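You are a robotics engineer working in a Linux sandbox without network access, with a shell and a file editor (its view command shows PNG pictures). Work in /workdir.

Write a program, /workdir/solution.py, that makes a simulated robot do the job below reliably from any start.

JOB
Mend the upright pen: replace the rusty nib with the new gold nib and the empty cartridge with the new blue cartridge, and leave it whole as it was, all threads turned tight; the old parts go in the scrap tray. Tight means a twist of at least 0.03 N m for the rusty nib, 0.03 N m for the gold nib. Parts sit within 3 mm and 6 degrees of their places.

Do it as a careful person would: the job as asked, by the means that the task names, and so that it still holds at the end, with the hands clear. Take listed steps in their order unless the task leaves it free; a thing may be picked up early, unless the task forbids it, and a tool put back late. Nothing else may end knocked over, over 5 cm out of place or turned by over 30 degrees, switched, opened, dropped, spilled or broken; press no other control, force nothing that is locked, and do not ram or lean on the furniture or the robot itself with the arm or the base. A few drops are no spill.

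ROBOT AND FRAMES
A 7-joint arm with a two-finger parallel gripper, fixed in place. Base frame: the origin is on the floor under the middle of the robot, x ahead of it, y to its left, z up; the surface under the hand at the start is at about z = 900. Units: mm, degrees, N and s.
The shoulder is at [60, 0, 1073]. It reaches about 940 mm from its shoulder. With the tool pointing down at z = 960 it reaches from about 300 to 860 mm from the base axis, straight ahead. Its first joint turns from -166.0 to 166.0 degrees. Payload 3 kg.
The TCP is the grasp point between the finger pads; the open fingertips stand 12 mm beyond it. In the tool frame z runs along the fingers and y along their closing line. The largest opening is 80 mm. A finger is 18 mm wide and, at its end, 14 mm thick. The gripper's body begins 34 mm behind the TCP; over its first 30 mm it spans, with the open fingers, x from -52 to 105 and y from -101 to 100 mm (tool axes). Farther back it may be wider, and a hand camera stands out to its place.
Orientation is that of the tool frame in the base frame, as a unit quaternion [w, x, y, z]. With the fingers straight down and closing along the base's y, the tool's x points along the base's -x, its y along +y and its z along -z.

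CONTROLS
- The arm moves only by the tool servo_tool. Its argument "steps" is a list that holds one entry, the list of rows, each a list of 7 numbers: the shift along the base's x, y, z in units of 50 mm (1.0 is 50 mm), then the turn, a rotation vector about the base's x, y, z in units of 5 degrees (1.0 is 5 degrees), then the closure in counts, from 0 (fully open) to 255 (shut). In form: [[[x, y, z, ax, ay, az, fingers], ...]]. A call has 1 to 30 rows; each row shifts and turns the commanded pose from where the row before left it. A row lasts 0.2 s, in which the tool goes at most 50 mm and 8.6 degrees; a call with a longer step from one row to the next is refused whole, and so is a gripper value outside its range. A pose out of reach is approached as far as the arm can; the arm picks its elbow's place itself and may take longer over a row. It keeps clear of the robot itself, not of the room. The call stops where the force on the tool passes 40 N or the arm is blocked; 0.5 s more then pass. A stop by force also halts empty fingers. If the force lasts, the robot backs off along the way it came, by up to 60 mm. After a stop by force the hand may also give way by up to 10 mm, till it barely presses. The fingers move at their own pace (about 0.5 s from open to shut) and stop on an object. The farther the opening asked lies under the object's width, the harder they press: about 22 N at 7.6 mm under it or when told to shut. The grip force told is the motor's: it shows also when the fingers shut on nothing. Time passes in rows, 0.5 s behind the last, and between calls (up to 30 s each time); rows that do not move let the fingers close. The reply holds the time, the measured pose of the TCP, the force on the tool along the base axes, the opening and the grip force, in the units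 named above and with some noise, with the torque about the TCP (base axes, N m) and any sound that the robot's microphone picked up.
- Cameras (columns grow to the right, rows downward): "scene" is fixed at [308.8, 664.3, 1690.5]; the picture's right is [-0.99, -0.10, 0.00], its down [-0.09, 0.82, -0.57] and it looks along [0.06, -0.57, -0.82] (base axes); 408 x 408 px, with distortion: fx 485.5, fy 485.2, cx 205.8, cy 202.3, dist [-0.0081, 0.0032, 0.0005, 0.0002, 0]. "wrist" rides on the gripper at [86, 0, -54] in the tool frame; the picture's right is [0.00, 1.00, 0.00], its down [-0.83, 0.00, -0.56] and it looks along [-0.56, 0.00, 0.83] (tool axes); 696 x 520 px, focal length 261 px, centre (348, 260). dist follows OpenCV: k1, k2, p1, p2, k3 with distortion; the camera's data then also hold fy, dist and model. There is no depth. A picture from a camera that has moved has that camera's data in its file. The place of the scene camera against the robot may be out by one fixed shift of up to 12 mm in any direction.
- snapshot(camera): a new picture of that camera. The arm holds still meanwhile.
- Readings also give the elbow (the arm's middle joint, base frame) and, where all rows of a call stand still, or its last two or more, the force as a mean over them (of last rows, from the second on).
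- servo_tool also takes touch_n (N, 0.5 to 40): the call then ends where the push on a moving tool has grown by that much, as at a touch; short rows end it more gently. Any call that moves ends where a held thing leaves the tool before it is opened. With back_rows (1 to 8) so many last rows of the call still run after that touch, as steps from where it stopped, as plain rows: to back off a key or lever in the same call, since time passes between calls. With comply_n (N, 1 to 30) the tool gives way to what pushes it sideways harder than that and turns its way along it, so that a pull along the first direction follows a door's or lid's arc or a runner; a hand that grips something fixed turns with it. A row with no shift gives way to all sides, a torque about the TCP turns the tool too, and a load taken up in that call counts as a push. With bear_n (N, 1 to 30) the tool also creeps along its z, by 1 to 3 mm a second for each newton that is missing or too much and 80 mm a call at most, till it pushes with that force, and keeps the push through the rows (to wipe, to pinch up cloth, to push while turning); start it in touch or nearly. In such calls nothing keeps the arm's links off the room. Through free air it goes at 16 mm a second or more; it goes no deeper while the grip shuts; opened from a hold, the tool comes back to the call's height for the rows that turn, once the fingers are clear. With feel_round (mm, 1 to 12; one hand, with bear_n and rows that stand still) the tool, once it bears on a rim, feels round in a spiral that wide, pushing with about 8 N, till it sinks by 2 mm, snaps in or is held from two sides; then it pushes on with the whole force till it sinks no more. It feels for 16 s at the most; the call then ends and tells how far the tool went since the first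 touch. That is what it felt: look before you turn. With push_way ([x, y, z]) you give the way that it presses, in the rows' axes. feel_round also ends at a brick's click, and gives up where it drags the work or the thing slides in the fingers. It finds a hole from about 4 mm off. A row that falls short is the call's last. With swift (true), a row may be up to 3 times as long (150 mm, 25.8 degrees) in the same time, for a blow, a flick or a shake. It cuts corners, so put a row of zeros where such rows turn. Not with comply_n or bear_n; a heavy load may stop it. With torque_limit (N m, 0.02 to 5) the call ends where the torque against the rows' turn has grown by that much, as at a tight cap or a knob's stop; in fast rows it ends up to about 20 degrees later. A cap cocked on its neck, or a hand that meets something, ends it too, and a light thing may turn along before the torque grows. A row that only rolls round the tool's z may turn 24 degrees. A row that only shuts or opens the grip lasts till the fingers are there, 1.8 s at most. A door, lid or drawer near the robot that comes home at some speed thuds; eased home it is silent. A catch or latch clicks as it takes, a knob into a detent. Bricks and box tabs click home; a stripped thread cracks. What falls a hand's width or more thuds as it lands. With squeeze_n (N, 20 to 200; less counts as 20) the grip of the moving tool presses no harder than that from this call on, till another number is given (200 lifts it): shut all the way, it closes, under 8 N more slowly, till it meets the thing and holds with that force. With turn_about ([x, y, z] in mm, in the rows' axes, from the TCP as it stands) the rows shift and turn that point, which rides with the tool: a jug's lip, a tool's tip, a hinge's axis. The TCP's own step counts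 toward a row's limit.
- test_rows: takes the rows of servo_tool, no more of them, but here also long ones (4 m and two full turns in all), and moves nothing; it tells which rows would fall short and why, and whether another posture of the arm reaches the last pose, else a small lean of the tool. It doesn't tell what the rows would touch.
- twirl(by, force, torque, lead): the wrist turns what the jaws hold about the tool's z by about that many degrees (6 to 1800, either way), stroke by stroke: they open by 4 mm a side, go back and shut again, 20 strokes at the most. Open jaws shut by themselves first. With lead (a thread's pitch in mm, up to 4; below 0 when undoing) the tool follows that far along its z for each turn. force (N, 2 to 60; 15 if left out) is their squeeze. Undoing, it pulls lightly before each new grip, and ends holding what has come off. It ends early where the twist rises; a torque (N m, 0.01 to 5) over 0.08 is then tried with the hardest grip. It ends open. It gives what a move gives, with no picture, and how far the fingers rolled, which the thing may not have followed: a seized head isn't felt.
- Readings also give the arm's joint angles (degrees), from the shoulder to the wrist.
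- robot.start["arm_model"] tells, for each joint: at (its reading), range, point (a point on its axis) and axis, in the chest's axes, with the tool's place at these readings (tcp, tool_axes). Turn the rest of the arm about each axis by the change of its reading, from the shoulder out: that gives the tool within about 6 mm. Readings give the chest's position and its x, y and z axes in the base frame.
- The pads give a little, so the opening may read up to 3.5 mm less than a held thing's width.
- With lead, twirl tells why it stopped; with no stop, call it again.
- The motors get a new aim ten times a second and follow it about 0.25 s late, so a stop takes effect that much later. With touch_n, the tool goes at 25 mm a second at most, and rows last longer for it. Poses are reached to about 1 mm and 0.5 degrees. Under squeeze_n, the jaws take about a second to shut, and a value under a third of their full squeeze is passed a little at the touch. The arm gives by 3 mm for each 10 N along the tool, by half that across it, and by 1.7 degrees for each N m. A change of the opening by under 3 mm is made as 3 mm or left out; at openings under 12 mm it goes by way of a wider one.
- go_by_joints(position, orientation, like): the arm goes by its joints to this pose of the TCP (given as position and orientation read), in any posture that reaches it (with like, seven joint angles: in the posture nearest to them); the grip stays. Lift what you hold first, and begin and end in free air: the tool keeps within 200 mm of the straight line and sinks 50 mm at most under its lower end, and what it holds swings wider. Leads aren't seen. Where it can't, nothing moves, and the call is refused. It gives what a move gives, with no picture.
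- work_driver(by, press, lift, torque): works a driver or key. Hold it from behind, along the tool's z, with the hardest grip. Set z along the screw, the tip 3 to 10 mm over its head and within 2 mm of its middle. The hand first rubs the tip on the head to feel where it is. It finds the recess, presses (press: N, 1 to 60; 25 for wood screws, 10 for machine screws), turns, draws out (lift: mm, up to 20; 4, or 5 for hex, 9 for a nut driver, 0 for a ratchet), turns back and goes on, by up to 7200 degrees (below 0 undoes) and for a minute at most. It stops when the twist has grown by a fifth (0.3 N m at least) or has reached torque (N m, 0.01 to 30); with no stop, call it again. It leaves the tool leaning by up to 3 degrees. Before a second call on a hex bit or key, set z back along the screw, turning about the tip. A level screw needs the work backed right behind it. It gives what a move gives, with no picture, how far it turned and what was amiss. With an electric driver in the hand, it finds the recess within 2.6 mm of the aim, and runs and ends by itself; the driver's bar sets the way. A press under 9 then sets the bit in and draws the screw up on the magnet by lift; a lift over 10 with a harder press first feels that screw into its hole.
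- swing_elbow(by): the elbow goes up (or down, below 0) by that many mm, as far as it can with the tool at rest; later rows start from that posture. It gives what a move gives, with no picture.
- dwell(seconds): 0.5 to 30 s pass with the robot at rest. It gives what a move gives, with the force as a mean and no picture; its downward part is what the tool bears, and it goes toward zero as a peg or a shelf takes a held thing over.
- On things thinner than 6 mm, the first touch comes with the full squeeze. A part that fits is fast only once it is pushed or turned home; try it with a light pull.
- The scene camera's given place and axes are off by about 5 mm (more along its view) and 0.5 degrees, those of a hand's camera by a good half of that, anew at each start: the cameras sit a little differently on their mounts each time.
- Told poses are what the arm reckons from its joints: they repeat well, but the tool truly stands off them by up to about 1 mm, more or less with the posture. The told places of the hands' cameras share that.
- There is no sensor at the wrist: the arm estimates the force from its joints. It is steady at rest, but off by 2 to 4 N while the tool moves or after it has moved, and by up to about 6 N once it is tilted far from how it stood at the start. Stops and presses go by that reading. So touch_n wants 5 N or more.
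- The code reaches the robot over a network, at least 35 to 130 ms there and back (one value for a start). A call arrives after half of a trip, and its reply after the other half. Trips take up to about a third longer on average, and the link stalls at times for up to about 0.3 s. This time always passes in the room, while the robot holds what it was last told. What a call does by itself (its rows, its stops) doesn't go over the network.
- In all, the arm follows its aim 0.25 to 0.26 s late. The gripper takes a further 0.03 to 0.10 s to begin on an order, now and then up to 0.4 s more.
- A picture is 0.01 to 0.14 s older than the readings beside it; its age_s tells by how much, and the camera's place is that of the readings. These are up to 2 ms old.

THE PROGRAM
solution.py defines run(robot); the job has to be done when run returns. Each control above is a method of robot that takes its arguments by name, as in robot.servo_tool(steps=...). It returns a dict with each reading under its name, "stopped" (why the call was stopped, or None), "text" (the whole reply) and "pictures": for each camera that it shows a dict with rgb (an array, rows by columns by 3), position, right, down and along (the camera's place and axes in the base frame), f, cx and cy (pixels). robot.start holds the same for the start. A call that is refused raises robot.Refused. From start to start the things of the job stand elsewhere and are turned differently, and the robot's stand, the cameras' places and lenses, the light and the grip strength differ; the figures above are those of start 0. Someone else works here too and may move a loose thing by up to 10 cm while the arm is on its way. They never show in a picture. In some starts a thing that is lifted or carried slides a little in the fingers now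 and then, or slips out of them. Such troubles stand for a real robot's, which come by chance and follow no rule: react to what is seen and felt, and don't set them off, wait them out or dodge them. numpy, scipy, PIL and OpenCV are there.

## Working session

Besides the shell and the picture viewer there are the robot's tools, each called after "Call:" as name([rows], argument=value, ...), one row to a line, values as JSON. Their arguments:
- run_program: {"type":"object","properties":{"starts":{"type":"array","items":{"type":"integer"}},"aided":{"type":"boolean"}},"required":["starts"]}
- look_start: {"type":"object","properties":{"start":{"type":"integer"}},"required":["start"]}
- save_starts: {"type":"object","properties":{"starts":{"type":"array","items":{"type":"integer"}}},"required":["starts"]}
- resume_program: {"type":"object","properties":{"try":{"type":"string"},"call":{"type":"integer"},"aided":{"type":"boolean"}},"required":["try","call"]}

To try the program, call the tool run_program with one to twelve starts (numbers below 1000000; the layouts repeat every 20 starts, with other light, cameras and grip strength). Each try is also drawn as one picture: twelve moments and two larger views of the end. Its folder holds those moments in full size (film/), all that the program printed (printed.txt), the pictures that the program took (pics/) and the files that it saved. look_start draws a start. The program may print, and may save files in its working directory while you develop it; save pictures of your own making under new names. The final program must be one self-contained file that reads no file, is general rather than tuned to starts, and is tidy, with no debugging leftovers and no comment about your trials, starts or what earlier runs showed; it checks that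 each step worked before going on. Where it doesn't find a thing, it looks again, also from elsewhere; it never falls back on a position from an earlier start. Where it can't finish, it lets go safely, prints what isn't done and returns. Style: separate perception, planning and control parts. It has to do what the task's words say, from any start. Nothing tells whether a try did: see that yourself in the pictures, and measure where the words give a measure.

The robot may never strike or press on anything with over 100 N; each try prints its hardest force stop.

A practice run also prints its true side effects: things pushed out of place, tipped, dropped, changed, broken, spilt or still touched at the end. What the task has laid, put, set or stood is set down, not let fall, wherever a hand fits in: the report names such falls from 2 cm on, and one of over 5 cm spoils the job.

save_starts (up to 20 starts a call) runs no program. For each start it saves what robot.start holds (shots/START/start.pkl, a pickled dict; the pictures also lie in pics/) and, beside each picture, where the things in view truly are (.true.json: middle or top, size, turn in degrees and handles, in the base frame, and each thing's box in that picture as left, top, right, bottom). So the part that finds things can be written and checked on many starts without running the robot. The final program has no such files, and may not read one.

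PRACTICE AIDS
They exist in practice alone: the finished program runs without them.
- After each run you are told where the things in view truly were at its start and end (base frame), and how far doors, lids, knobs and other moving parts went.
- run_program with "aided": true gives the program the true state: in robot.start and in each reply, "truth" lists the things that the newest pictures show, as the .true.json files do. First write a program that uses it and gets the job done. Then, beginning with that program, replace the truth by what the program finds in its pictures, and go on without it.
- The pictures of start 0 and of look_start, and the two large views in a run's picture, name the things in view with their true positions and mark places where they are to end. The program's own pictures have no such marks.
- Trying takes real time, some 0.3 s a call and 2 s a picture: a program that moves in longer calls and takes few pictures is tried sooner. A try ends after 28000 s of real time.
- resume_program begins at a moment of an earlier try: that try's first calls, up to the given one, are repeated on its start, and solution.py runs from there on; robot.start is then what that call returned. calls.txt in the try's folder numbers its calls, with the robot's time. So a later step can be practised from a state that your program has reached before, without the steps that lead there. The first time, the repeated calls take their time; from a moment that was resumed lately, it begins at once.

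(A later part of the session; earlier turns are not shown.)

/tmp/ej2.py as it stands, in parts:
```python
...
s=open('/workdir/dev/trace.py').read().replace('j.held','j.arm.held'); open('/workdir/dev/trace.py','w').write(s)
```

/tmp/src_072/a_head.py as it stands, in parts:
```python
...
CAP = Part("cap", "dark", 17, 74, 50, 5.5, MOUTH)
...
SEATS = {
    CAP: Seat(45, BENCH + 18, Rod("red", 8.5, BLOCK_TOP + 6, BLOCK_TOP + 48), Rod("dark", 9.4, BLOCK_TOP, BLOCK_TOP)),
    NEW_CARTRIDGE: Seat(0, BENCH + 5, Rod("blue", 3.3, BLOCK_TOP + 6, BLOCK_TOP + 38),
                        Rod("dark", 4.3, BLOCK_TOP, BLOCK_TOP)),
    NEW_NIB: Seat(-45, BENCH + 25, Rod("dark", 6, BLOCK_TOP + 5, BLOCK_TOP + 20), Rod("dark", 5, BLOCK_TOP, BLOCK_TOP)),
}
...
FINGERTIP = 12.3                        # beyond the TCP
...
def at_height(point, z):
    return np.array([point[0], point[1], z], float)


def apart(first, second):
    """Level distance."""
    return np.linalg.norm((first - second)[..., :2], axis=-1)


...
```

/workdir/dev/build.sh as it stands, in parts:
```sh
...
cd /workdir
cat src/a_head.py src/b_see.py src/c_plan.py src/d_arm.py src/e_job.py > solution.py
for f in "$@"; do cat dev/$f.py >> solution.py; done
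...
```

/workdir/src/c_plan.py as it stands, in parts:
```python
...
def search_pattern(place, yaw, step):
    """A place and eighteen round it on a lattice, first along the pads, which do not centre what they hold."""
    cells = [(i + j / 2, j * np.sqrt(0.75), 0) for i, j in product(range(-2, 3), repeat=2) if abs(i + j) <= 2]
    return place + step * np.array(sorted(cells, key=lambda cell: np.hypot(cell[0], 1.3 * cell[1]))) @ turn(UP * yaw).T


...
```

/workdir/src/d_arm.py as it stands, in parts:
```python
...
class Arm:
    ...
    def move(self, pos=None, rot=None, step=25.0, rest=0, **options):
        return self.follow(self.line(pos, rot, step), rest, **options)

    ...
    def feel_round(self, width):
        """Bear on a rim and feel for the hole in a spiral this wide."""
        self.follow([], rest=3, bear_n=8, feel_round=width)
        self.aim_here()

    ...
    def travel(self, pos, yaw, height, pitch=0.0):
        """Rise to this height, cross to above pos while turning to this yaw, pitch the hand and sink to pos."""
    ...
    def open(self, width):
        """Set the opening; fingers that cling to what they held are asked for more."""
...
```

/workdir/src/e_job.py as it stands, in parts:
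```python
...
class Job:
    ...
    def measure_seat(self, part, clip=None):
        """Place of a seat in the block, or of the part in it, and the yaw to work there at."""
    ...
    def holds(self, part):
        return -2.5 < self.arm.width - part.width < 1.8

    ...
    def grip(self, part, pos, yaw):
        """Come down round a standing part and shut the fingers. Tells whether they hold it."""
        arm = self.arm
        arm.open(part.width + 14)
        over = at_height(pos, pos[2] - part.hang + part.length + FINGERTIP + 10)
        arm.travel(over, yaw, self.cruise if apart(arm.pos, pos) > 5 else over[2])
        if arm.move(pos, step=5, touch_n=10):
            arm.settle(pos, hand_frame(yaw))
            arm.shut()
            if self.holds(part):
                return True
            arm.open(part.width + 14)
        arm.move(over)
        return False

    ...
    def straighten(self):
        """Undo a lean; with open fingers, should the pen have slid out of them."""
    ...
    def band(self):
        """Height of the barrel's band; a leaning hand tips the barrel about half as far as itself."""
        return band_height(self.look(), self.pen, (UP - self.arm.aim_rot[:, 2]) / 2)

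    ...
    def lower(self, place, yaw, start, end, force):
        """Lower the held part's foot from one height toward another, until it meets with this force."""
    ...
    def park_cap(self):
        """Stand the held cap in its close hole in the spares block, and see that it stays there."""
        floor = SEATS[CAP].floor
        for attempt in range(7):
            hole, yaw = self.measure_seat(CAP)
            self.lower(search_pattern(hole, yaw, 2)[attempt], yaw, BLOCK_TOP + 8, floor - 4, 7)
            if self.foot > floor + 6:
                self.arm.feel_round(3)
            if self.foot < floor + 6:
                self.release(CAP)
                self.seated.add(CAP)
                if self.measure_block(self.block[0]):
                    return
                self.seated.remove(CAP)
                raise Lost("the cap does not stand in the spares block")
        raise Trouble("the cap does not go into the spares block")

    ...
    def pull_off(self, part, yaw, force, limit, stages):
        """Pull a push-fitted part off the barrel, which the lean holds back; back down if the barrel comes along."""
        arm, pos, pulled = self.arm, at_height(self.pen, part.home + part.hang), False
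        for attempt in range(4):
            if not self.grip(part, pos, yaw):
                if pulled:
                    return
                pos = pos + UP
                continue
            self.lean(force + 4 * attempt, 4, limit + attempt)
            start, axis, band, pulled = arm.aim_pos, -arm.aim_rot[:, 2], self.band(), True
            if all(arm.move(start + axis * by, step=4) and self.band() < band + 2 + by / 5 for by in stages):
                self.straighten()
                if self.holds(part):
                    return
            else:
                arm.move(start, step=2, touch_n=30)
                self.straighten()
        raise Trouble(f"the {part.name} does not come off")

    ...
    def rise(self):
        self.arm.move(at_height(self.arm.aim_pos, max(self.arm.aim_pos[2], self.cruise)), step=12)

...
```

Call:
run_program(starts=[3004,3005,3009,3013,3006,3012], aided=true)

```text
start 3004: the program ran to its end; ended at 786 s after 412 calls; force stops 0; side effects: none; picture: runs/074_start3004/film.png
truly, at the start (base frame, mm): blue cartridge middle [476.0, 454.0, 941.0], turned -65.0 degrees; gold nib middle [457.0, 495.0, 957.0], turned -65.0 degrees; pen cap middle [519.0, 260.0, 1017.0], turned -90.0 degrees; scrap tray top [520.0, 110.0, 904.0], turned -90.0 degrees; scrap tray middle [520.0, 110.0, 909.0], turned -90.0 degrees; pen barrel middle [520.0, 260.0, 943.0], turned -90.0 degrees; blank jotter middle [700.0, -35.0, 903.0], turned -91.0 degrees
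truly, at the end (base frame, mm): pen cap middle [519.0, 261.0, 1017.0], turned -92.0 degrees; rusty nib middle [515.0, 127.0, 910.0], turned -138.0 degrees; empty cartridge middle [527.0, 85.0, 908.0], turned -91.0 degrees; scrap tray top [520.0, 107.0, 904.0], turned -90.0 degrees; pen barrel middle [520.0, 260.0, 943.0], turned -75.0 degrees; scrap tray middle [520.0, 107.0, 909.0], turned -90.0 degrees; spares block middle [477.0, 453.0, 915.0], turned -65.0 degrees; blank jotter middle [700.0, 345.0, 903.0], turned -94.0 degrees; blank jotter middle [700.0, 450.0, 903.0], turned -87.0 degrees; maker bench drawer one middle [546.0, 235.0, 750.0], slid to 0.0 (shut 0.0, open 331.0); hot foil press ram middle [905.0, 130.0, 1086.0], slid to -0.0 (shut 0.0, open 36.0); blank jotter middle [700.0, -35.0, 903.0], turned -91.0 degrees; hot foil press power switch middle [920.0, 320.0, 986.0], turned to -45.0 degrees (shut -45.0, open 45.0); hot foil press die middle [905.0, 130.0, 969.0], slid to -0.0 (shut 0.0, open 18.0)
truly, parts that move: maker bench drawer one slides from 0 (shut) to 331 (open) mm: 0 at the start, 0 to 0 on the way, 0 at the end; hot foil press ram slides from 0 (shut) to 36 (open) mm: -0 at the start, -0 to -0 on the way, -0 at the end; hot foil press power switch turns from -45 (shut) to 45 (open) degrees: -45 at the start, -45 to -45 on the way, -45 at the end; hot foil press die slides from 0 (shut) to 18 (open) mm: -0 at the start, -0 to -0 on the way, -0 at the end; hot foil press table slides from 0 (shut) to 130 (open) mm: 0 at the start, 0 to 0 on the way, 0 at the end; maker bench drawer two slides from 0 (shut) to 331 (open) mm: 0 at the start, 0 to 0 on the way, 0 at the end; hot foil press lever turns from 0 (shut) to 65 (open) degrees: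 -0 at the start, -0 to -0 on the way, -0 at the end
INJ at [ 510.  276. 1052.]
Looking again: the empty cartridge is not between the fingers.
The pen is mended.

start 3005: the program ran to its end; ended at 1010 s after 517 calls; force stops 0; side effects: none; picture: runs/074_start3005/film.png
truly, at the start (base frame, mm): blue cartridge middle [341.0, 334.0, 941.0], turned -90.0 degrees; gold nib middle [341.0, 379.0, 957.0], turned -90.0 degrees; pen cap middle [469.0, 210.0, 1017.0], turned -90.0 degrees; scrap tray top [470.0, 60.0, 904.0], turned -90.0 degrees; spares block middle [341.0, 334.0, 915.0], turned -90.0 degrees; pen barrel middle [470.0, 210.0, 943.0], turned -90.0 degrees
truly, at the end (base frame, mm): pen cap middle [469.0, 210.0, 1017.0], turned -90.0 degrees; rusty nib middle [462.0, 84.0, 910.0], turned -133.0 degrees; empty cartridge middle [474.0, 36.0, 908.0], turned -85.0 degrees; scrap tray top [470.0, 60.0, 904.0], turned -90.0 degrees; pen barrel middle [470.0, 211.0, 943.0], turned -76.0 degrees; scrap tray middle [470.0, 60.0, 909.0], turned -90.0 degrees; spares block middle [341.0, 334.0, 915.0], turned -90.0 degrees; blank jotter middle [650.0, 295.0, 903.0], turned -94.0 degrees; blank jotter middle [650.0, 400.0, 903.0], turned -87.0 degrees; maker bench drawer one middle [497.0, 185.0, 750.0], slid to 0.0 (shut 0.0, open 331.0); hot foil press ram middle [855.0, 80.0, 1086.0], slid to -0.0 (shut 0.0, open 36.0); blank jotter middle [650.0, -85.0, 903.0], turned -91.0 degrees; hot foil press power switch middle [870.0, 270.0, 986.0], turned to -45.0 degrees (shut -45.0, open 45.0); hot foil press die middle [855.0, 80.0, 969.0], slid to -0.0 (shut 0.0, open 18.0)
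truly, parts that move: maker bench drawer one slides from 0 (shut) to 331 (open) mm: 0 at the start, 0 to 0 on the way, 0 at the end; hot foil press power switch turns from -45 (shut) to 45 (open) degrees: -45 at the start, -45 to -45 on the way, -45 at the end; hot foil press die slides from 0 (shut) to 18 (open) mm: -0 at the start, -0 to -0 on the way, -0 at the end; hot foil press table slides from 0 (shut) to 130 (open) mm: 0 at the start, 0 to 0 on the way, 0 at the end; maker bench drawer two slides from 0 (shut) to 331 (open) mm: 0 at the start, 0 to 0 on the way, 0 at the end; hot foil press ram slides from 0 (shut) to 36 (open) mm: -0 at the start, -0 to -0 on the way, -0 at the end
Looking again: the cap does not stand in the spares block.
INJ at [ 462.  227. 1052.]
Looking again: the empty cartridge is not between the fingers.
The pen is mended.

start 3009: the program ran to its end; ended at 295 s after 166 calls; force stops 1, the hardest at 73 N; side effects: none; picture: runs/074_start3009/film.png
truly, at the start (base frame, mm): blue cartridge middle [43.0, 549.0, 941.0], turned -16.0 degrees; gold nib middle [0.0, 561.0, 957.0], turned -16.0 degrees; pen cap middle [183.0, 480.0, 1017.0], turned -45.0 degrees; scrap tray top [290.0, 375.0, 904.0], turned -45.0 degrees; spares block middle [43.0, 549.0, 915.0], turned -16.0 degrees; pen barrel middle [184.0, 481.0, 943.0], turned -45.0 degrees
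truly, at the end (base frame, mm): blue cartridge middle [43.0, 549.0, 941.0], turned -16.0 degrees; gold nib middle [0.0, 561.0, 957.0], turned -16.0 degrees; pen cap middle [86.0, 536.0, 955.0], turned -79.0 degrees; rusty nib middle [272.0, 383.0, 910.0], turned -86.0 degrees; empty cartridge middle [174.0, 484.0, 1004.0], turned -64.0 degrees; scrap tray top [290.0, 375.0, 904.0], turned -45.0 degrees; pen barrel middle [184.0, 481.0, 943.0], turned -66.0 degrees; spares block middle [43.0, 549.0, 915.0], turned -16.0 degrees; scrap tray middle [290.0, 375.0, 909.0], turned -45.0 degrees; blank jotter middle [251.0, 668.0, 903.0], turned -49.0 degrees; blank jotter middle [177.0, 742.0, 903.0], turned -42.0 degrees; hot foil press ram middle [548.0, 661.0, 1086.0], slid to -0.0 (shut 0.0, open 36.0); blank jotter middle [520.0, 400.0, 903.0], turned -46.0 degrees; hot foil press die middle [548.0, 661.0, 969.0], slid to -0.0 (shut 0.0, open 18.0)
truly, parts that move: maker bench drawer one slides from 0 (shut) to 331 (open) mm: 0 at the start, 0 to 0 on the way, 0 at the end; hot foil press power switch turns from -45 (shut) to 45 (open) degrees: -45 at the start, -45 to -45 on the way, -45 at the end; hot foil press die slides from 0 (shut) to 18 (open) mm: -0 at the start, -0 to -0 on the way, -0 at the end; hot foil press table slides from 0 (shut) to 130 (open) mm: 0 at the start, 0 to 0 on the way, 0 at the end; hot foil press ram slides from 0 (shut) to 36 (open) mm: -0 at the start, -0 to -0 on the way, -0 at the end
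INJ at [ 164.  485. 1052.]
Stopped: the arm could not get to where it has to work. Not done: scrapping the empty cartridge, fitting the blue cartridge, screwing the gold nib tight, putting the cap on.

start 3013: the program ran to its end; ended at 278 s after 152 calls; force stops 1, the hardest at 48 N; side effects: none; picture: runs/074_start3013/film.png
truly, at the start (base frame, mm): blue cartridge middle [271.0, 224.0, 941.0], turned -87.0 degrees; gold nib middle [268.0, 269.0, 957.0], turned -87.0 degrees; pen cap middle [369.0, 210.0, 1017.0], turned -90.0 degrees; scrap tray top [370.0, 60.0, 904.0], turned -90.0 degrees
truly, at the end (base frame, mm): blue cartridge middle [271.0, 224.0, 941.0], turned -87.0 degrees; gold nib middle [268.0, 269.0, 957.0], turned -87.0 degrees; pen cap middle [271.0, 178.0, 955.0], turned -69.0 degrees; rusty nib middle [364.0, 77.0, 910.0], turned -135.0 degrees; empty cartridge middle [369.0, 212.0, 1003.0], turned -89.0 degrees; scrap tray top [370.0, 60.0, 904.0], turned -90.0 degrees; pen barrel middle [370.0, 210.0, 943.0], turned -84.0 degrees; spares block middle [271.0, 224.0, 915.0], turned -87.0 degrees; scrap tray middle [370.0, 60.0, 909.0], turned -90.0 degrees; blank jotter middle [550.0, 295.0, 903.0], turned -94.0 degrees; blank jotter middle [550.0, 400.0, 903.0], turned -87.0 degrees; hot foil press ram middle [755.0, 80.0, 1086.0], slid to -0.0 (shut 0.0, open 36.0); blank jotter middle [550.0, -85.0, 903.0], turned -91.0 degrees; hot foil press power switch middle [770.0, 270.0, 986.0], turned to -45.0 degrees (shut -45.0, open 45.0); hot foil press die middle [755.0, 80.0, 969.0], slid to -0.0 (shut 0.0, open 18.0)
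truly, parts that move: hot foil press ram slides from 0 (shut) to 36 (open) mm: -0 at the start, -0 to -0 on the way, -0 at the end; hot foil press lever turns from 0 (shut) to 65 (open) degrees: -0 at the start, -0 to -0 on the way, -0 at the end; hot foil press power switch turns from -45 (shut) to 45 (open) degrees: -45 at the start, -45 to -45 on the way, -45 at the end; hot foil press die slides from 0 (shut) to 18 (open) mm: -0 at the start, -0 to -0 on the way, -0 at the end; hot foil press table slides from 0 (shut) to 130 (open) mm: 0 at the start, 0 to 0 on the way, 0 at the end; maker bench drawer one slides from 0 (shut) to 331 (open) mm: 0 at the start, 0 to 0 on the way, 0 at the end; maker bench drawer two slides from 0 (shut) to 331 (open) mm: 0 at the start, 0 to 0 on the way, 0 at the end
INJ at [ 359.  224. 1052.]
Stopped: the arm could not get to where it has to work. Not done: scrapping the empty cartridge, fitting the blue cartridge, screwing the gold nib tight, putting the cap on.

start 3006: the program ran to its end; ended at 741 s after 392 calls; force stops 0; side effects: none; picture: runs/074_start3006/film.png
truly, at the start (base frame, mm): blue cartridge middle [393.0, 298.0, 941.0], turned -90.0 degrees; gold nib middle [392.0, 343.0, 957.0], turned -90.0 degrees; pen cap middle [419.0, 160.0, 1017.0], turned -90.0 degrees; scrap tray top [420.0, 10.0, 904.0], turned -90.0 degrees; spares block middle [393.0, 298.0, 915.0], turned -90.0 degrees; pen barrel middle [420.0, 160.0, 943.0], turned -90.0 degrees; blank jotter middle [600.0, 350.0, 903.0], turned -87.0 degrees
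truly, at the end (base frame, mm): pen cap middle [419.0, 160.0, 1017.0], turned -91.0 degrees; rusty nib middle [425.0, 35.0, 910.0], turned 42.0 degrees; empty cartridge middle [426.0, -13.0, 908.0], turned 88.0 degrees; scrap tray top [420.0, 10.0, 904.0], turned -90.0 degrees; pen barrel middle [420.0, 160.0, 943.0], turned -117.0 degrees; spares block middle [393.0, 300.0, 915.0], turned -90.0 degrees; scrap tray middle [420.0, 10.0, 909.0], turned -90.0 degrees; blank jotter middle [600.0, 245.0, 903.0], turned -94.0 degrees; blank jotter middle [600.0, 350.0, 903.0], turned -87.0 degrees; hot foil press ram middle [805.0, 30.0, 1086.0], slid to -0.0 (shut 0.0, open 36.0); blank jotter middle [600.0, -135.0, 903.0], turned -91.0 degrees; hot foil press power switch middle [820.0, 220.0, 986.0], turned to -45.0 degrees (shut -45.0, open 45.0); hot foil press die middle [805.0, 30.0, 969.0], slid to -0.0 (shut 0.0, open 18.0)
truly, parts that move: maker bench drawer one slides from 0 (shut) to 331 (open) mm: 0 at the start, 0 to 0 on the way, 0 at the end; hot foil press ram slides from 0 (shut) to 36 (open) mm: -0 at the start, -0 to -0 on the way, -0 at the end; hot foil press power switch turns from -45 (shut) to 45 (open) degrees: -45 at the start, -45 to -45 on the way, -45 at the end; hot foil press die slides from 0 (shut) to 18 (open) mm: -0 at the start, -0 to -0 on the way, -0 at the end; hot foil press table slides from 0 (shut) to 130 (open) mm: 0 at the start, 0 to 0 on the way, 0 at the end
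INJ at [ 412.  180. 1052.]
Looking again: the empty cartridge is not between the fingers.
The pen is mended.

start 3012: the program ran to its end; ended at 759 s after 415 calls; force stops 0; side effects: none; picture: runs/074_start3012/film.png
truly, at the start (base frame, mm): blue cartridge middle [113.0, 657.0, 941.0], turned -44.0 degrees; gold nib middle [80.0, 688.0, 957.0], turned -44.0 degrees; pen cap middle [148.0, 515.0, 1017.0], turned -45.0 degrees; scrap tray top [255.0, 410.0, 904.0], turned -45.0 degrees; pen barrel middle [149.0, 516.0, 943.0], turned -45.0 degrees; scrap tray middle [255.0, 410.0, 909.0], turned -45.0 degrees
truly, at the end (base frame, mm): pen cap middle [147.0, 516.0, 1017.0], turned -51.0 degrees; rusty nib middle [243.0, 438.0, 910.0], turned 87.0 degrees; empty cartridge middle [271.0, 395.0, 908.0], turned 140.0 degrees; scrap tray top [255.0, 410.0, 904.0], turned -45.0 degrees; pen barrel middle [148.0, 516.0, 943.0], turned -34.0 degrees; spares block middle [112.0, 656.0, 915.0], turned -45.0 degrees; scrap tray middle [255.0, 410.0, 909.0], turned -45.0 degrees; blank jotter middle [216.0, 704.0, 903.0], turned -49.0 degrees; blank jotter middle [141.0, 778.0, 903.0], turned -42.0 degrees; maker bench drawer one middle [185.0, 517.0, 750.0], slid to 0.0 (shut 0.0, open 331.0); blank jotter middle [484.0, 435.0, 903.0], turned -46.0 degrees
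truly, parts that move: maker bench drawer one slides from 0 (shut) to 331 (open) mm: 0 at the start, 0 to 0 on the way, 0 at the end; hot foil press ram slides from 0 (shut) to 36 (open) mm: -0 at the start, -0 to -0 on the way, -0 at the end; hot foil press power switch turns from -45 (shut) to 45 (open) degrees: -45 at the start, -45 to -45 on the way, -45 at the end; hot foil press die slides from 0 (shut) to 18 (open) mm: -0 at the start, -0 to -0 on the way, -0 at the end; hot foil press table slides from 0 (shut) to 130 (open) mm: 0 at the start, 0 to 0 on the way, 0 at the end; maker bench drawer two slides from 0 (shut) to 331 (open) mm: 0 at the start, 0 to 0 on the way, 0 at the end
INJ at [ 130.  520. 1051.]
Looking again: the empty cartridge is not between the fingers.
The pen is mended.
```

```bash
cd /workdir; for s in 3009 3013; do awk '/> pull_off empty/{f=1} f' runs/074_start$s/trace.txt | cut -c1-200 | tail -22; echo; done; grep -h -A6 "^> limber" runs/074_start*/trace.txt | grep "go_by\|swing" | cut -c1-150 | head -40; grep -c "go_by" runs/074*/trace.txt;  grep -c "swing" runs/074*/trace.txt
```

```text
          #152 servo t 275.5 [174.5, 482.5, 994.2] F [3.68, -1.53, 3.81] w 6.1 ELBOW -31 [-34, 6, 114, 133, -18, 51, 16]
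        < lean 8.50
          #153 snap [174.5, 482.5, 994.2] empty cartridge [179, 482, 962] y-65.0 t8; pen barrel [182, 482, 943] y-67.0 t6
        < band 974.25
        #154 servo t 276.8 [173.3, 482.6, 1002.2] F [5.8, 0.7, -2.1] w 6.4 ELBOW -38 [-35, 8, 115, 133, -20, 52, 18]
          #155 snap [173.3, 482.6, 1002.2] empty cartridge [178, 482, 970] y-65.0 t8
        < band 974.25
        #156 servo t 278.5 [169.1, 483.5, 1023.1] F [2.4, -0.9, 0.8] w 6.4 ELBOW -51 [-35, 11, 117, 131, -22, 56, 19]
          #157 snap [169.1, 483.5, 1023.1] empty cartridge [175, 483, 991] y-65.0 t10
        < band 974.50
        #158 servo t 280.9 [164.2, 485.0, 1052.1] F [-1.4, -0.8, 0.9] w 6.4 ELBOW -63 [-37, 14, 120, 129, -23, 61, 20]
        #159 servo t 282.1 [164.2, 485.1, 1052.1] F [-1.52, -0.8, 0.85] w 33.3 ELBOW -63 [-37, 14, 120, 129, -23, 61, 20]
        #160 servo t 283.6 [164.2, 485.1, 1052.1] F [-1.53, -0.79, 0.83] w 0.0 ELBOW -63 [-37, 14, 120, 129, -23, 61, 20]
        #161 servo t 286.4 [164.1, 489.3, 1049.9] F [-1.8, -0.3, 8.0] w 0.0 ELBOW -64 [-36, 14, 119, 129, -23, 59, 20] stopped in row 11: the force on the tool changed by as much 
        > straighten
          #162 servo t 288.5 [164.2, 489.3, 1050.6] F [-0.51, -0.53, 1.29] w 31.0 ELBOW -64 [-36, 14, 119, 129, -23, 59, 20]
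          #163 servo t 290.7 [183.0, 480.1, 1051.3] F [-0.9, 0.1, 6.5] w 31.3 ELBOW -88 [-36, 18, 115, 129, -18, 60, 14]
        > grip empty cartridge [183.3, 480.2, 994.5] 75.46
          #164 servo t 291.9 [182.9, 480.0, 1051.7] F [-1.02, 0.91, 7.64] w 21.2 ELBOW -89 [-36, 18, 115, 129, -19, 59, 14]
          #165 servo t 293.3 [179.7, 486.4, 1049.4] F [-0.7, 1.1, 5.8] w 21.2 ELBOW -88 [-34, 18, 113, 129, -18, 58, 13] stopped in row 5: the force on the tool passed its limit at 
> stand_clear
  #166 servo t 294.7 [180.9, 484.9, 1134.6] F [0.8, 0.8, 0.8] w 21.2 ELBOW -105 [-38, 22, 121, 120, -19, 71, 15]

          #138 servo t 258.7 [365.4, 215.2, 994.7] F [6.29, -6.12, 4.21] w 6.5
        < lean 8.50
          #139 snap [365.4, 215.2, 994.7] empty cartridge [368, 213, 963] y-81.0 t6; pen barrel [369, 211, 943] y-86.0 t4
        < band 974.00
        #140 servo t 260.0 [364.0, 215.5, 1000.6] F [5.3, -6.9, -5.7] w 6.5
          #141 snap [364.0, 215.5, 1000.6] empty cartridge [367, 213, 969] y-80.0 t6
        < band 974.00
        #142 servo t 261.7 [362.0, 217.5, 1018.7] F [6.0, -8.2, -8.2] w 6.5
          #143 snap [362.0, 217.5, 1018.7] empty cartridge [366, 215, 987] y-80.0 t8
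        < band 973.75
        #144 servo t 264.0 [358.6, 223.9, 1051.6] F [-0.5, -0.7, -0.2] w 6.5
        #145 servo t 265.2 [358.6, 223.9, 1051.5] F [-0.55, -0.68, -0.18] w 33.3
        #146 servo t 266.8 [358.6, 223.9, 1051.5] F [-0.55, -0.72, -0.2] w 0.0
        #147 servo t 269.5 [360.3, 225.2, 1050.8] F [-1.2, -0.1, 6.1] w 0.0 stopped in row 11: the force on the tool changed by as much 
        > straighten
          #148 servo t 271.5 [360.1, 225.2, 1051.3] F [-0.29, -1.01, -0.17] w 30.9
          #149 servo t 273.5 [368.4, 207.7, 1051.5] F [-0.1, 0.9, 4.0] w 31.2
        > grip empty cartridge [369.3, 208.2, 994.5] 34.08
          #150 servo t 274.7 [368.6, 208.1, 1052.2] F [-0.53, 0.63, 4.67] w 21.3
          #151 servo t 276.2 [370.2, 211.0, 1046.5] F [-0.6, -0.7, -0.5] w 21.3 stopped in row 5: the force on the tool passed its limit at 
> stand_clear
  #152 servo t 277.5 [369.6, 210.5, 1135.9] F [-0.1, 1.3, -0.4] w 21.3

    #3 go_by t 4.3 [364.5, 171.5, 1230.2] F [0.4, -0.2, 0.3] w 80.2
  #53 swing t 100.8 [538.7, 269.7, 1280.3] F [0.7, -0.5, -1.1] w 47.1 out of reach, approached as far as the arm can: row 1
  #54 go_by t 101.8 [538.9, 269.5, 1280.0] F [0.5, -1.1, -1.3] w 47.1
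  #120 swing t 228.1 [538.8, 270.5, 1278.8] F [1.1, 0.0, -1.4] w 25.8 ELBOW -1 [-96, 0, 126, 88, 0, 92, 0] out of reach, approached as far as the arm 
  #121 go_by t 232.6 [539.2, 270.2, 1279.3] F [1.2, -0.8, -1.7] w 25.8 ELBOW -1 [-96, 0, 125, 87, 0, 92, 0]
  #236 swing t 448.5 [539.5, 269.8, 1279.7] F [0.5, -1.9, -1.0] w 20.5 ELBOW 62 [-65, -14, 84, 87, 14, 93, -9] out of reach, approached as far as the 
  #237 go_by t 451.9 [539.6, 270.5, 1280.1] F [1.1, -0.6, -0.5] w 20.5
  #270 swing t 512.8 [537.4, 270.2, 1279.4] F [1.5, 0.2, -1.4] w 0.0 out of reach, approached as far as the arm can: row 1
  #271 go_by t 514.1 [539.3, 269.9, 1280.3] F [-0.1, -0.7, -1.0] w 0.0
  #357 swing t 687.6 [538.6, 269.5, 1280.2] F [1.1, 0.3, -1.7] w 26.6 out of reach, approached as far as the arm can: row 1
  #358 go_by t 689.1 [539.0, 270.6, 1280.1] F [1.0, -0.7, -1.4] w 26.6
    #3 go_by t 4.7 [372.1, 157.9, 1230.4] F [-1.3, 0.6, 0.5] w 80.1
  #23 swing t 47.9 [549.0, 252.7, 1279.5] F [-3.0, 0.9, 1.5] w 80.1 out of reach, approached as far as the arm can: row 1
  #24 go_by t 49.1 [549.2, 251.7, 1279.5] F [-2.5, 1.4, 1.5] w 80.1
  #235 swing t 481.6 [548.1, 251.1, 1279.2] F [0.8, -1.8, -0.4] w 25.8 ELBOW 32 [-62, -7, 84, 88, 7, 92, -5] out of reach, approached as far as the ar
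  #236 go_by t 485.0 [550.0, 251.4, 1279.9] F [-0.1, -0.6, 0.5] w 25.8
  #336 swing t 674.5 [547.6, 250.6, 1280.7] F [0.4, 0.2, -2.2] w 20.7 out of reach, approached as far as the arm can: row 1
  #337 go_by t 675.8 [549.6, 251.4, 1280.1] F [-0.3, -0.1, 0.2] w 20.7
    #3 go_by t 5.7 [381.6, 139.1, 1230.0] F [0.6, -0.8, 0.9] w 80.0
  #23 swing t 48.5 [562.4, 223.9, 1279.8] F [-2.0, 0.2, -0.4] w 80.0 out of reach, approached as far as the arm can: row 1
  #24 go_by t 49.5 [562.4, 223.8, 1279.7] F [-2.1, -0.2, -0.6] w 80.0
  #120 swing t 229.3 [562.6, 223.0, 1279.9] F [-0.7, -1.3, 0.0] w 25.6 ELBOW 2 [-44, 0, 67, 87, 0, 92, 0] out of reach, approached as far as the arm c
  #121 go_by t 232.1 [562.7, 223.4, 1279.9] F [-0.2, -0.5, 1.2] w 25.6 ELBOW 4 [-44, -1, 67, 88, 1, 91, 0]
  #221 swing t 423.7 [561.6, 223.2, 1279.9] F [-1.2, -1.7, -0.7] w 20.8 out of reach, approached as far as the arm can: row 1
  #222 go_by t 425.4 [562.4, 224.0, 1279.9] F [-1.7, -1.1, 2.0] w 20.8
  #261 swing t 492.1 [561.6, 223.1, 1279.4] F [-2.6, -0.3, -1.2] w 0.0 out of reach, approached as far as the arm can: row 1
  #262 go_by t 493.6 [562.5, 223.7, 1279.4] F [-1.7, -1.1, 0.3] w 0.0
    #3 go_by t 5.7 [152.6, 338.0, 1230.3] F [0.5, -1.3, 2.1] w 80.0
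  #23 swing t 48.2 [195.8, 531.6, 1280.2] F [0.4, -0.5, -0.2] w 80.0 out of reach, approached as far as the arm can: row 1
  #24 go_by t 49.1 [197.0, 532.1, 1280.0] F [-0.1, -1.7, 1.7] w 80.0
  #59 swing t 111.1 [196.9, 532.1, 1279.8] F [-1.1, -0.6, 1.3] w 47.0 out of reach, approached as far as the arm can: row 1
  #60 go_by t 112.5 [197.0, 532.1, 1279.8] F [-1.2, -0.2, 1.4] w 47.0
  #134 swing t 247.2 [196.5, 532.2, 1279.6] F [-0.6, -0.4, 1.0] w 25.8 ELBOW -2 [-42, 0, 118, 88, 0, 92, 0] out of reach, approached as far as the arm
  #135 go_by t 251.3 [197.3, 532.9, 1280.4] F [-1.6, -0.3, 1.5] w 25.8 ELBOW -0 [-42, 0, 117, 87, 0, 92, 0]
    #3 go_by t 4.5 [108.4, 346.2, 1230.7] F [0.0, -0.1, 2.4] w 80.1
  #23 swing t 45.8 [154.2, 541.9, 1278.1] F [-0.6, -0.9, -0.3] w 80.1 out of reach, approached as far as the arm can: row 1
  #24 go_by t 47.1 [153.3, 541.3, 1280.2] F [0.2, 0.1, -1.2] w 80.1
  #61 swing t 114.0 [154.3, 541.7, 1279.9] F [0.9, -2.1, -2.2] w 47.1 out of reach, approached as far as the arm can: row 1
  #62 go_by t 115.0 [153.0, 541.7, 1280.3] F [0.1, -0.9, -1.0] w 47.1
  #126 swing t 233.4 [154.3, 543.0, 1279.6] F [2.0, 0.2, 1.1] w 26.1 ELBOW 0 [-19, 0, 99, 87, 0, 92, 0] out of reach, approached as far as the arm can
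runs/074_start3004/trace.txt:8
runs/074_start3005/trace.txt:8
runs/074_start3006/trace.txt:7
runs/074_start3009/trace.txt:4
runs/074_start3012/trace.txt:9
runs/074_start3013/trace.txt:4
runs/074_start3004/trace.txt:7
runs/074_start3005/trace.txt:7
runs/074_start3006/trace.txt:6
runs/074_start3009/trace.txt:3
runs/074_start3012/trace.txt:8
runs/074_start3013/trace.txt:3
```

```bash
cd /workdir && awk '/> park_cap/{f=1} /> scrap_old_nib/{f=0} f' runs/074_start3005/trace.txt | cut -c1-200 | head -70
```

```text
      > park_cap
        > measure_seat cap
          < choose_yaw 39.88
          #38 servo t 71.3 [341.6, 288.6, 1115.0] F [-1.32, 0.98, 0.57] w 16.2 ELBOW 95 [10, -32, 30, 139, 16, 69, 72]
          #39 snap [341.6, 288.6, 1115.0] pen cap [338, 292, 1092] y-153.0 t0; pen barrel [470, 210, 943] y-91.0 t0; HELD cap x5.0 y0.2 slid10.0 t0
          #40 servo t 74.9 [342.1, 288.9, 1115.2] F [-2.51, -0.41, -0.57] w 16.2
          #41 snap [342.1, 288.9, 1115.2] pen cap [338, 286, 1092] y-73.0 t0; rusty nib [470, 210, 1008] y-91.0 t0; HELD cap x5.1 y0.3 slid10.2 t0
          < spot_foot 67.00
          < fit_rods Fit[[341.5, 290.1, 0.0]] lean 0.0 share 1.00
        < measure_seat [[341.5, 290.1, 0.0],39.88]
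        > lower [341.5, 290.1, 0.0] 39.88 938.00 914.00 7
          #42 servo t 77.8 [341.5, 288.9, 1005.1] F [-1.5, 0.5, 1.5] w 16.2
          #43 servo t 78.8 [341.4, 290.3, 1005.6] F [-1.4, -0.1, 1.2] w 16.2
          #44 servo t 81.5 [341.3, 290.3, 990.8] F [0.1, 0.2, 2.8] w 16.2 stopped in row 10: the force on the tool changed by as much 
        > release cap
          #45 servo t 82.8 [341.3, 290.3, 990.8] F [0.26, 0.55, 1.41] w 47.0
        > measure_block [341.5, 334.9, 0.0]
          #46 servo t 86.8 [342.2, 334.3, 1068.0] F [-1.99, -1.31, 1.55] w 47.0 ELBOW 72 [13, -22, 33, 138, 14, 61, 77]
          #47 snap [342.2, 334.3, 1068.0] pen cap [409, 393, 910] y177.0 t89
          #48 servo t 90.8 [342.0, 334.7, 1067.7] F [0.88, -0.18, 0.13] w 47.0
          #49 snap [342.0, 334.7, 1067.7] 
          #50 servo t 94.7 [342.0, 334.4, 1068.2] F [0.16, 1.65, 0.37] w 47.0
          #51 snap [342.0, 334.4, 1068.2] 
          #52 servo t 98.7 [341.9, 334.5, 1067.6] F [-0.2, -0.1, 0.51] w 47.0
          #53 snap [341.9, 334.5, 1067.6] 
          < spot_block [[367.5, 394.9, 0.0],[0.9, 0.5, 0.0]]
          < fit_rods Fit[[413.7, 411.6, 0.0],[373.5, 391.5, 0.0],[333.2, 371.5, 0.0]] lean 0.0 share 0.04
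          < fit_rods Fit[[339.7, 380.1, 0.0],[376.3, 406.3, 0.0],[412.8, 432.5, 0.0]] lean 0.0 share 0.00
        < measure_block False
      > retrieve cap
        > limber
        > find_loose cap [341.9, 334.5, 1067.6]
          #54 servo t 102.8 [341.8, 334.5, 1127.7] F [-0.76, 0.41, -0.48] w 47.0
          #55 snap [341.8, 334.5, 1127.7] 
          #56 servo t 106.8 [342.5, 334.7, 1128.1] F [0.95, -0.17, 1.12] w 47.0
          #57 snap [342.5, 334.7, 1128.1] 
          #58 servo t 110.8 [342.2, 334.3, 1128.3] F [-0.82, -0.77, 0.39] w 47.0
          #59 snap [342.2, 334.3, 1128.3] 
          #60 servo t 114.8 [342.0, 334.9, 1128.0] F [-0.59, 0.02, 1.5] w 47.0 ELBOW 86 [10, -26, 34, 132, 15, 70, 76]
          #61 snap [342.0, 334.9, 1128.0] 
          < spot_part [[407.6, 353.2, 910.5],[0.0, 1.0, 0.0]]
          #62 servo t 119.3 [410.0, 390.2, 1068.1] F [-1.85, 0.53, 0.27] w 47.0
          #63 snap [410.0, 390.2, 1068.1] 
          #64 servo t 123.3 [409.8, 390.1, 1067.8] F [-0.5, -0.75, 0.54] w 47.0
          #65 snap [409.8, 390.1, 1067.8] 
          #66 servo t 127.3 [409.9, 389.7, 1067.8] F [0.77, -0.18, 0.58] w 47.0
          #67 snap [409.9, 389.7, 1067.8] 
          #68 servo t 131.3 [409.7, 389.9, 1068.1] F [0.05, 0.01, 0.12] w 47.0
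          #69 snap [409.7, 389.9, 1068.1] 
          < spot_part [[412.1, 432.0, 909.5],[-0.0, -1.0, 0.0]]
        < find_loose [[412.1, 432.0, 909.5],[-0.0, -1.0, 0.0],[V,V,V,V]]
        > limber
          #70 servo t 139.3 [410.0, 390.0, 1108.1] F [-1.4, -1.1, 0.4] w 47.0
          #71 servo t 140.1 [410.0, 390.1, 1108.2] F [-1.45, -1.23, 0.38] w 47.0
          #72 servo t 142.9 [550.1, 250.9, 1279.5] F [-0.4, -1.1, 0.6] w 47.0
          #73 swing t 143.9 [549.8, 251.4, 1279.2] F [-0.1, -1.4, 0.9] w 47.0 out of reach, approached as far as the arm can: row 1
          #74 go_by t 145.6 [549.3, 251.4, 1280.3] F [-0.3, -1.1, 0.8] w 47.0
        > plan_righting cap [412.1, 432.0, 909.5] [-0.0, -1.0, 0.0] []
          #75 test would fall short: row 3 (row 3: joint 2, 5 at its end (1 is at the shoulder); short by 66.0 mm and 0.0 degrees
        < plan_righting [Pick(pose=(np.float64(-47.74022343009213), 30, array([409.66530571, 382.0828186 , 915.13261896])), opening=np.float64(52.04163050030071), span=17, foot=array([40.47521389,  0.
        > move_over cap Pick(pose=(np.float64(-47.74022343009213), 30, array([409.66530571, 382.0828186 , 915.13261896])), opening=np.float64(52.04163050030071), span=17, foot=array([40.47521389,  0. 
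          #78 servo t 148.9 [549.3, 251.4, 1280.3] F [-0.21, -1.05, 0.8] w 52.1
          > sink -47.74 30 [409.7, 382.1, 915.1] 12
            #79 servo t 152.4 [408.5, 382.5, 1067.9] F [0.7, -1.74, 0.22] w 52.1
            #80 servo t 154.0 [409.1, 383.3, 1068.6] F [0.5, 1.2, -1.3] w 52.1
            #81 servo t 160.0 [409.8, 382.9, 936.2] F [-0.5, 0.4, 0.8] w 52.1
            #82 servo t 161.1 [408.9, 382.3, 934.8] F [0.3, 1.1, 0.2] w 52.1
            #83 servo t 162.1 [409.9, 382.6, 934.9] F [0.0, 0.5, -0.5] w 52.1
            #84 servo t 164.7 [411.5, 380.9, 918.0] F [1.5, -2.0, 5.1] w 52.1
          < sink True
```

```bash
cd /workdir && python3 - <<'E'
import glob,re
n=0
for f in sorted(glob.glob('runs/*/trace.txt')):
    T=open(f).read(); last=None; out=[]
    for m in re.finditer(r'HELD ([a-z ]+) x(\S+) y(\S+) slid(\S+) t(\d+)|< spot_foot (\S+)',T):
        if m.group(1):
            v=(m.group(1),*map(float,m.group(2,3,4,5)))
            if (abs(v[1])>1.8 or abs(v[3])>2.5) and (not last or last[0]!=v[0] or abs(last[1]-v[1])+abs(last[3]-v[3])>2): out.append(v); pend=True
            last=v
        elif out and not isinstance(out[-1],str): out.append('foot '+m.group(6))
    if 'HELD' in T: n+=1
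    if out: print(f[5:-10],*out)
print(n,'aided runs')
feet={}
for f in sorted(glob.glob('runs/0[5-7]*/trace.txt')):
    T=open(f).read()
    for a,b,k in (('take_cap_off','scrap_old_nib','park'),('fit_new','screw_new','blue'),('screw_new','put_cap','gold'),('put_cap','stand_clear','cap')):
        m=re.search(r'^> %s.*?(?=^> %s|\Z)'%(a,b),T,re.S|re.M)
        if m:
            v=re.findall(r'< spot_foot (\S+)',m.group(0))
            if v: feet.setdefault(k,[]).append((float(v[0]),m.group(0).count('> lower ')))
for k,v in feet.items(): print(k,len(v),' '.join('%.0f/%d'%x for x in sorted(v)))
E
```

```text
044_start4 ('cap', 2.0, -1.3, -0.7, 0.0)
044_start5 ('cap', 2.0, -1.4, 0.5, 0.0)
052_start1003 ('rusty nib', -3.8, -0.3, 1.6, 2.0) ('cap', 2.6, -0.3, 0.2, 0.0)
052_start1006 ('cap', 2.0, -0.1, 0.1, 1.0)
052_start1010 ('cap', -2.2, 0.8, -0.2, 0.0)
052_start1011 ('cap', 1.9, -0.8, -0.7, 0.0)
052_start1014 ('cap', 1.3, -0.0, 4.4, 1.0)
052_start1018 ('cap', 1.9, -0.9, -0.1, 0.0)
061_start2000 ('cap', 1.6, -0.8, -3.0, 1.0) foot 48.25 ('blue cartridge', 1.5, 0.4, 6.0, 0.0) ('blue cartridge', 0.5, 0.9, 7.3, 0.0) foot 67.75
061_start2005 ('cap', -1.1, -0.4, 6.8, 0.0) foot 55.50
061_start2007 ('cap', -1.4, 0.0, -3.7, 0.0) foot 46.00 ('gold nib', -1.0, -0.1, -3.2, 1.0) foot 30.25
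061_start2008 ('cap', 2.6, -0.0, -1.3, 0.0) foot 49.50 ('blue cartridge', 0.0, 0.6, 4.8, 0.0) foot 65.00
064_start2004 ('empty cartridge', -2.6, -0.5, 0.6, 1.0) ('blue cartridge', 1.1, 0.9, 10.6, 0.0) foot 72.50
064_start2007 ('blue cartridge', -0.1, 0.3, 7.1, 1.0) foot 62.75
064_start2009 ('blue cartridge', -0.2, 0.3, 4.1, 1.0) foot 65.00
064_start2010 ('cap', 0.8, -0.9, 9.5, 0.0) foot 60.00
065_start2004 ('cap', 1.9, 0.3, -1.3, 0.0) foot 48.50 ('rusty nib', 2.0, -0.8, 0.0, 3.0) ('blue cartridge', 0.5, 1.1, 5.9, 0.0) foot 65.00
065_start2007 ('blue cartridge', -0.8, -0.5, 4.5, 1.0) foot 62.75
065_start2009 ('blue cartridge', -0.2, -0.3, 6.9, 1.0) foot 67.00
073_start3004 ('empty cartridge', -10.2, -0.1, 9.3, 17.0)
073_start3005 ('cap', 3.1, 0.2, 6.2, 1.0) foot 58.00 ('blue cartridge', 0.0, 0.0, 9.6, 1.0) foot 69.00
073_start3012 ('cap', 3.2, 1.0, -1.2, 1.0) foot 50.25 ('empty cartridge', 2.3, 0.2, 10.1, 9.0) foot 59.25 ('cap', -2.6, 0.8, 0.5, 0.0) foot 48.25
074_start3004 ('blue cartridge', -1.9, 0.6, 0.1, 0.0) foot 59.00
074_start3005 ('cap', 5.0, 0.2, 10.0, 0.0) foot 67.00 ('cap', 2.6, 0.1, 10.6, 0.0) foot 62.75 ('cap', 2.5, -0.4, 0.1, 0.0) foot 51.00
074_start3006 ('cap', 2.3, 0.2, -0.2, 1.0) foot 49.75
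074_start3012 ('cap', 2.6, 0.6, -2.0, 0.0) foot 49.75 ('cap', -2.7, 0.2, 0.0, 0.0) foot 48.50
44 aided runs
park 62 46/2 48/1 48/1 48/1 48/2 48/2 48/6 48/1 49/1 49/1 49/4 49/1 49/1 49/1 49/1 49/1 49/1 49/1 49/4 50/1 50/1 50/1 50/4 50/6 50/1 50/1 50/1 50/1 50/1 50/4 50/4 50/11 50/1 50/1 50/1 50/1 50/3 50/5 50/6 50/1 50/1 50/1 50/1 50/1 50/1 51/1 51/1 51/1 51/6 51/1 51/2 51/4 51/6 51/1 51/1 56/1 58/1 60/1 60/1 60/5 64/4 67/2
blue 52 57/1 58/1 58/1 58/1 58/1 58/1 58/1 58/3 59/1 59/1 59/1 59/1 59/1 59/1 59/1 59/1 59/1 59/1 59/1 59/2 60/1 60/1 60/2 60/1 60/1 60/1 60/1 60/1 60/1 60/2 60/2 60/1 60/1 61/1 61/1 61/1 61/1 61/1 61/1 61/1 61/1 63/1 63/2 65/1 65/1 65/1 67/1 68/1 68/1 69/1 72/1 72/1
gold 46 30/0 31/3 32/1 32/3 32/3 32/1 32/5 33/1 33/1 33/1 33/2 33/2 33/3 33/1 33/1 33/1 33/2 33/1 33/1 33/1 34/1 34/1 34/1 34/2 34/1 34/1 34/1 34/1 34/1 34/1 34/1 34/3 34/1 35/1 35/1 35/1 35/1 35/1 35/1 35/1 35/1 35/1 35/21 35/1 35/1 35/1
cap 47 47/1 48/1 48/3 48/1 48/1 48/1 48/1 48/3 49/1 49/1 49/1 49/1 49/1 49/1 49/1 49/1 49/1 49/1 50/1 50/1 50/1 50/1 50/1 50/1 50/1 50/1 50/1 50/1 50/1 50/1 50/1 50/1 50/1 50/2 51/1 51/1 51/1 51/1 51/1 51/1 51/3 52/1 54/2 54/2 59/1 60/1 64/7
```

```bash
cd /workdir && python3 - <<'E'
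def sub(p,old,new):
    s=open(p).read(); assert s.count(old)==1,(p,old,s.count(old)); open(p,'w').write(s.replace(old,new))
p='src/e_job.py'
sub(p,'''        over = at_height(pos, pos[2] - part.hang + part.length + FINGERTIP + 10)
        arm.travel(over, yaw, self.cruise if apart(arm.pos, pos) > 5 else over[2])
''','''        over = at_height(pos, max(self.cruise, pos[2] - part.hang + part.length + FINGERTIP + 10))
        arm.travel(over, yaw, self.cruise)
''')
sub(p,'''            if all(arm.move(start + axis * by, step=4) and self.band() < band + 2 + by / 5 for by in stages):
                self.straighten()
                if self.holds(part):
                    return
            else:
                arm.move(start, step=2, touch_n=30)
                self.straighten()
''','''            off = all(arm.move(start + axis * by, step=4) and self.band() < band + 2 + by / 5 for by in stages)
            if not self.holds(part):
                self.rise()
            elif not off:
                arm.move(start, step=2, touch_n=30)
            self.straighten()
            if off and self.holds(part):
                return
''')
sub(p,'''        floor = SEATS[CAP].floor
        for attempt in range(7):
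            hole, yaw = self.measure_seat(CAP)
            self.lower(search_pattern(hole, yaw, 2)[attempt], yaw, BLOCK_TOP + 8, floor - 4, 7)
            if self.foot > floor + 6:
                self.arm.feel_round(3)
            if self.foot < floor + 6:
''','''        floor = SEATS[CAP].floor
        sunk = floor + 3
        for attempt in range(7):
            hole, yaw = self.measure_seat(CAP)
            self.lower(search_pattern(hole, yaw, 2)[attempt], yaw, BLOCK_TOP + 12, floor - 6, 7)
            if self.foot > sunk:
                sunk = max(sunk, min(self.foot, BLOCK_TOP + 6) - 8)
                self.arm.feel_round(3)
            if self.foot < sunk:
''')
E
python3 - <<'E'
import glob,re
v=[]
for f in sorted(glob.glob('/workdir/runs/07*/trace.txt')):
    T=open(f).read()
    m=re.search(r'> park_cap.*?> release cap',T,re.S)
    if m:
        L=m.group(0).split('\n'); zs=[re.search(r'\[\S+ \S+ ([\d.]+)\] F',l).group(1) for l in L if 'stopped in row' in l or 'since the first' in l]
        print(f[14:-10],re.findall(r'spot_foot (\S+)',m.group(0)),zs)
E
sh dev/build.sh inj2 trace
```

```text
072_start3001 ['50.50'] ['968.3']
072_start3002 ['50.50'] ['968.2']
072_start3003 ['49.25'] ['968.1']
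072_start3006 ['49.50'] ['968.0']
072_start3007 ['59.50'] ['977.9']
072_start3008 ['49.50'] ['967.8']
072_start3009 ['48.75'] ['979.9', '967.6']
072_start3011 ['50.50'] ['980.1', '968.0']
072_start3012 ['50.75'] ['978.6', '966.7']
072_start3014 ['51.00', '58.50'] ['990.1', '978.0', '978.0']
072_start3015 ['50.75'] ['968.5']
072_start3018 ['49.25'] ['968.1']
073_start3004 ['50.00'] ['968.3']
073_start3005 ['58.00'] ['974.2']
073_start3011 ['49.50'] ['967.3']
073_start3012 ['50.25'] ['978.8', '966.6']
074_start3004 ['50.00'] ['968.0']
074_start3005 ['67.00'] ['990.8']
074_start3006 ['49.75'] ['967.7']
074_start3009 ['50.00'] ['968.5']
074_start3012 ['49.75'] ['977.8', '965.8']
074_start3013 ['51.25'] ['968.9']
```

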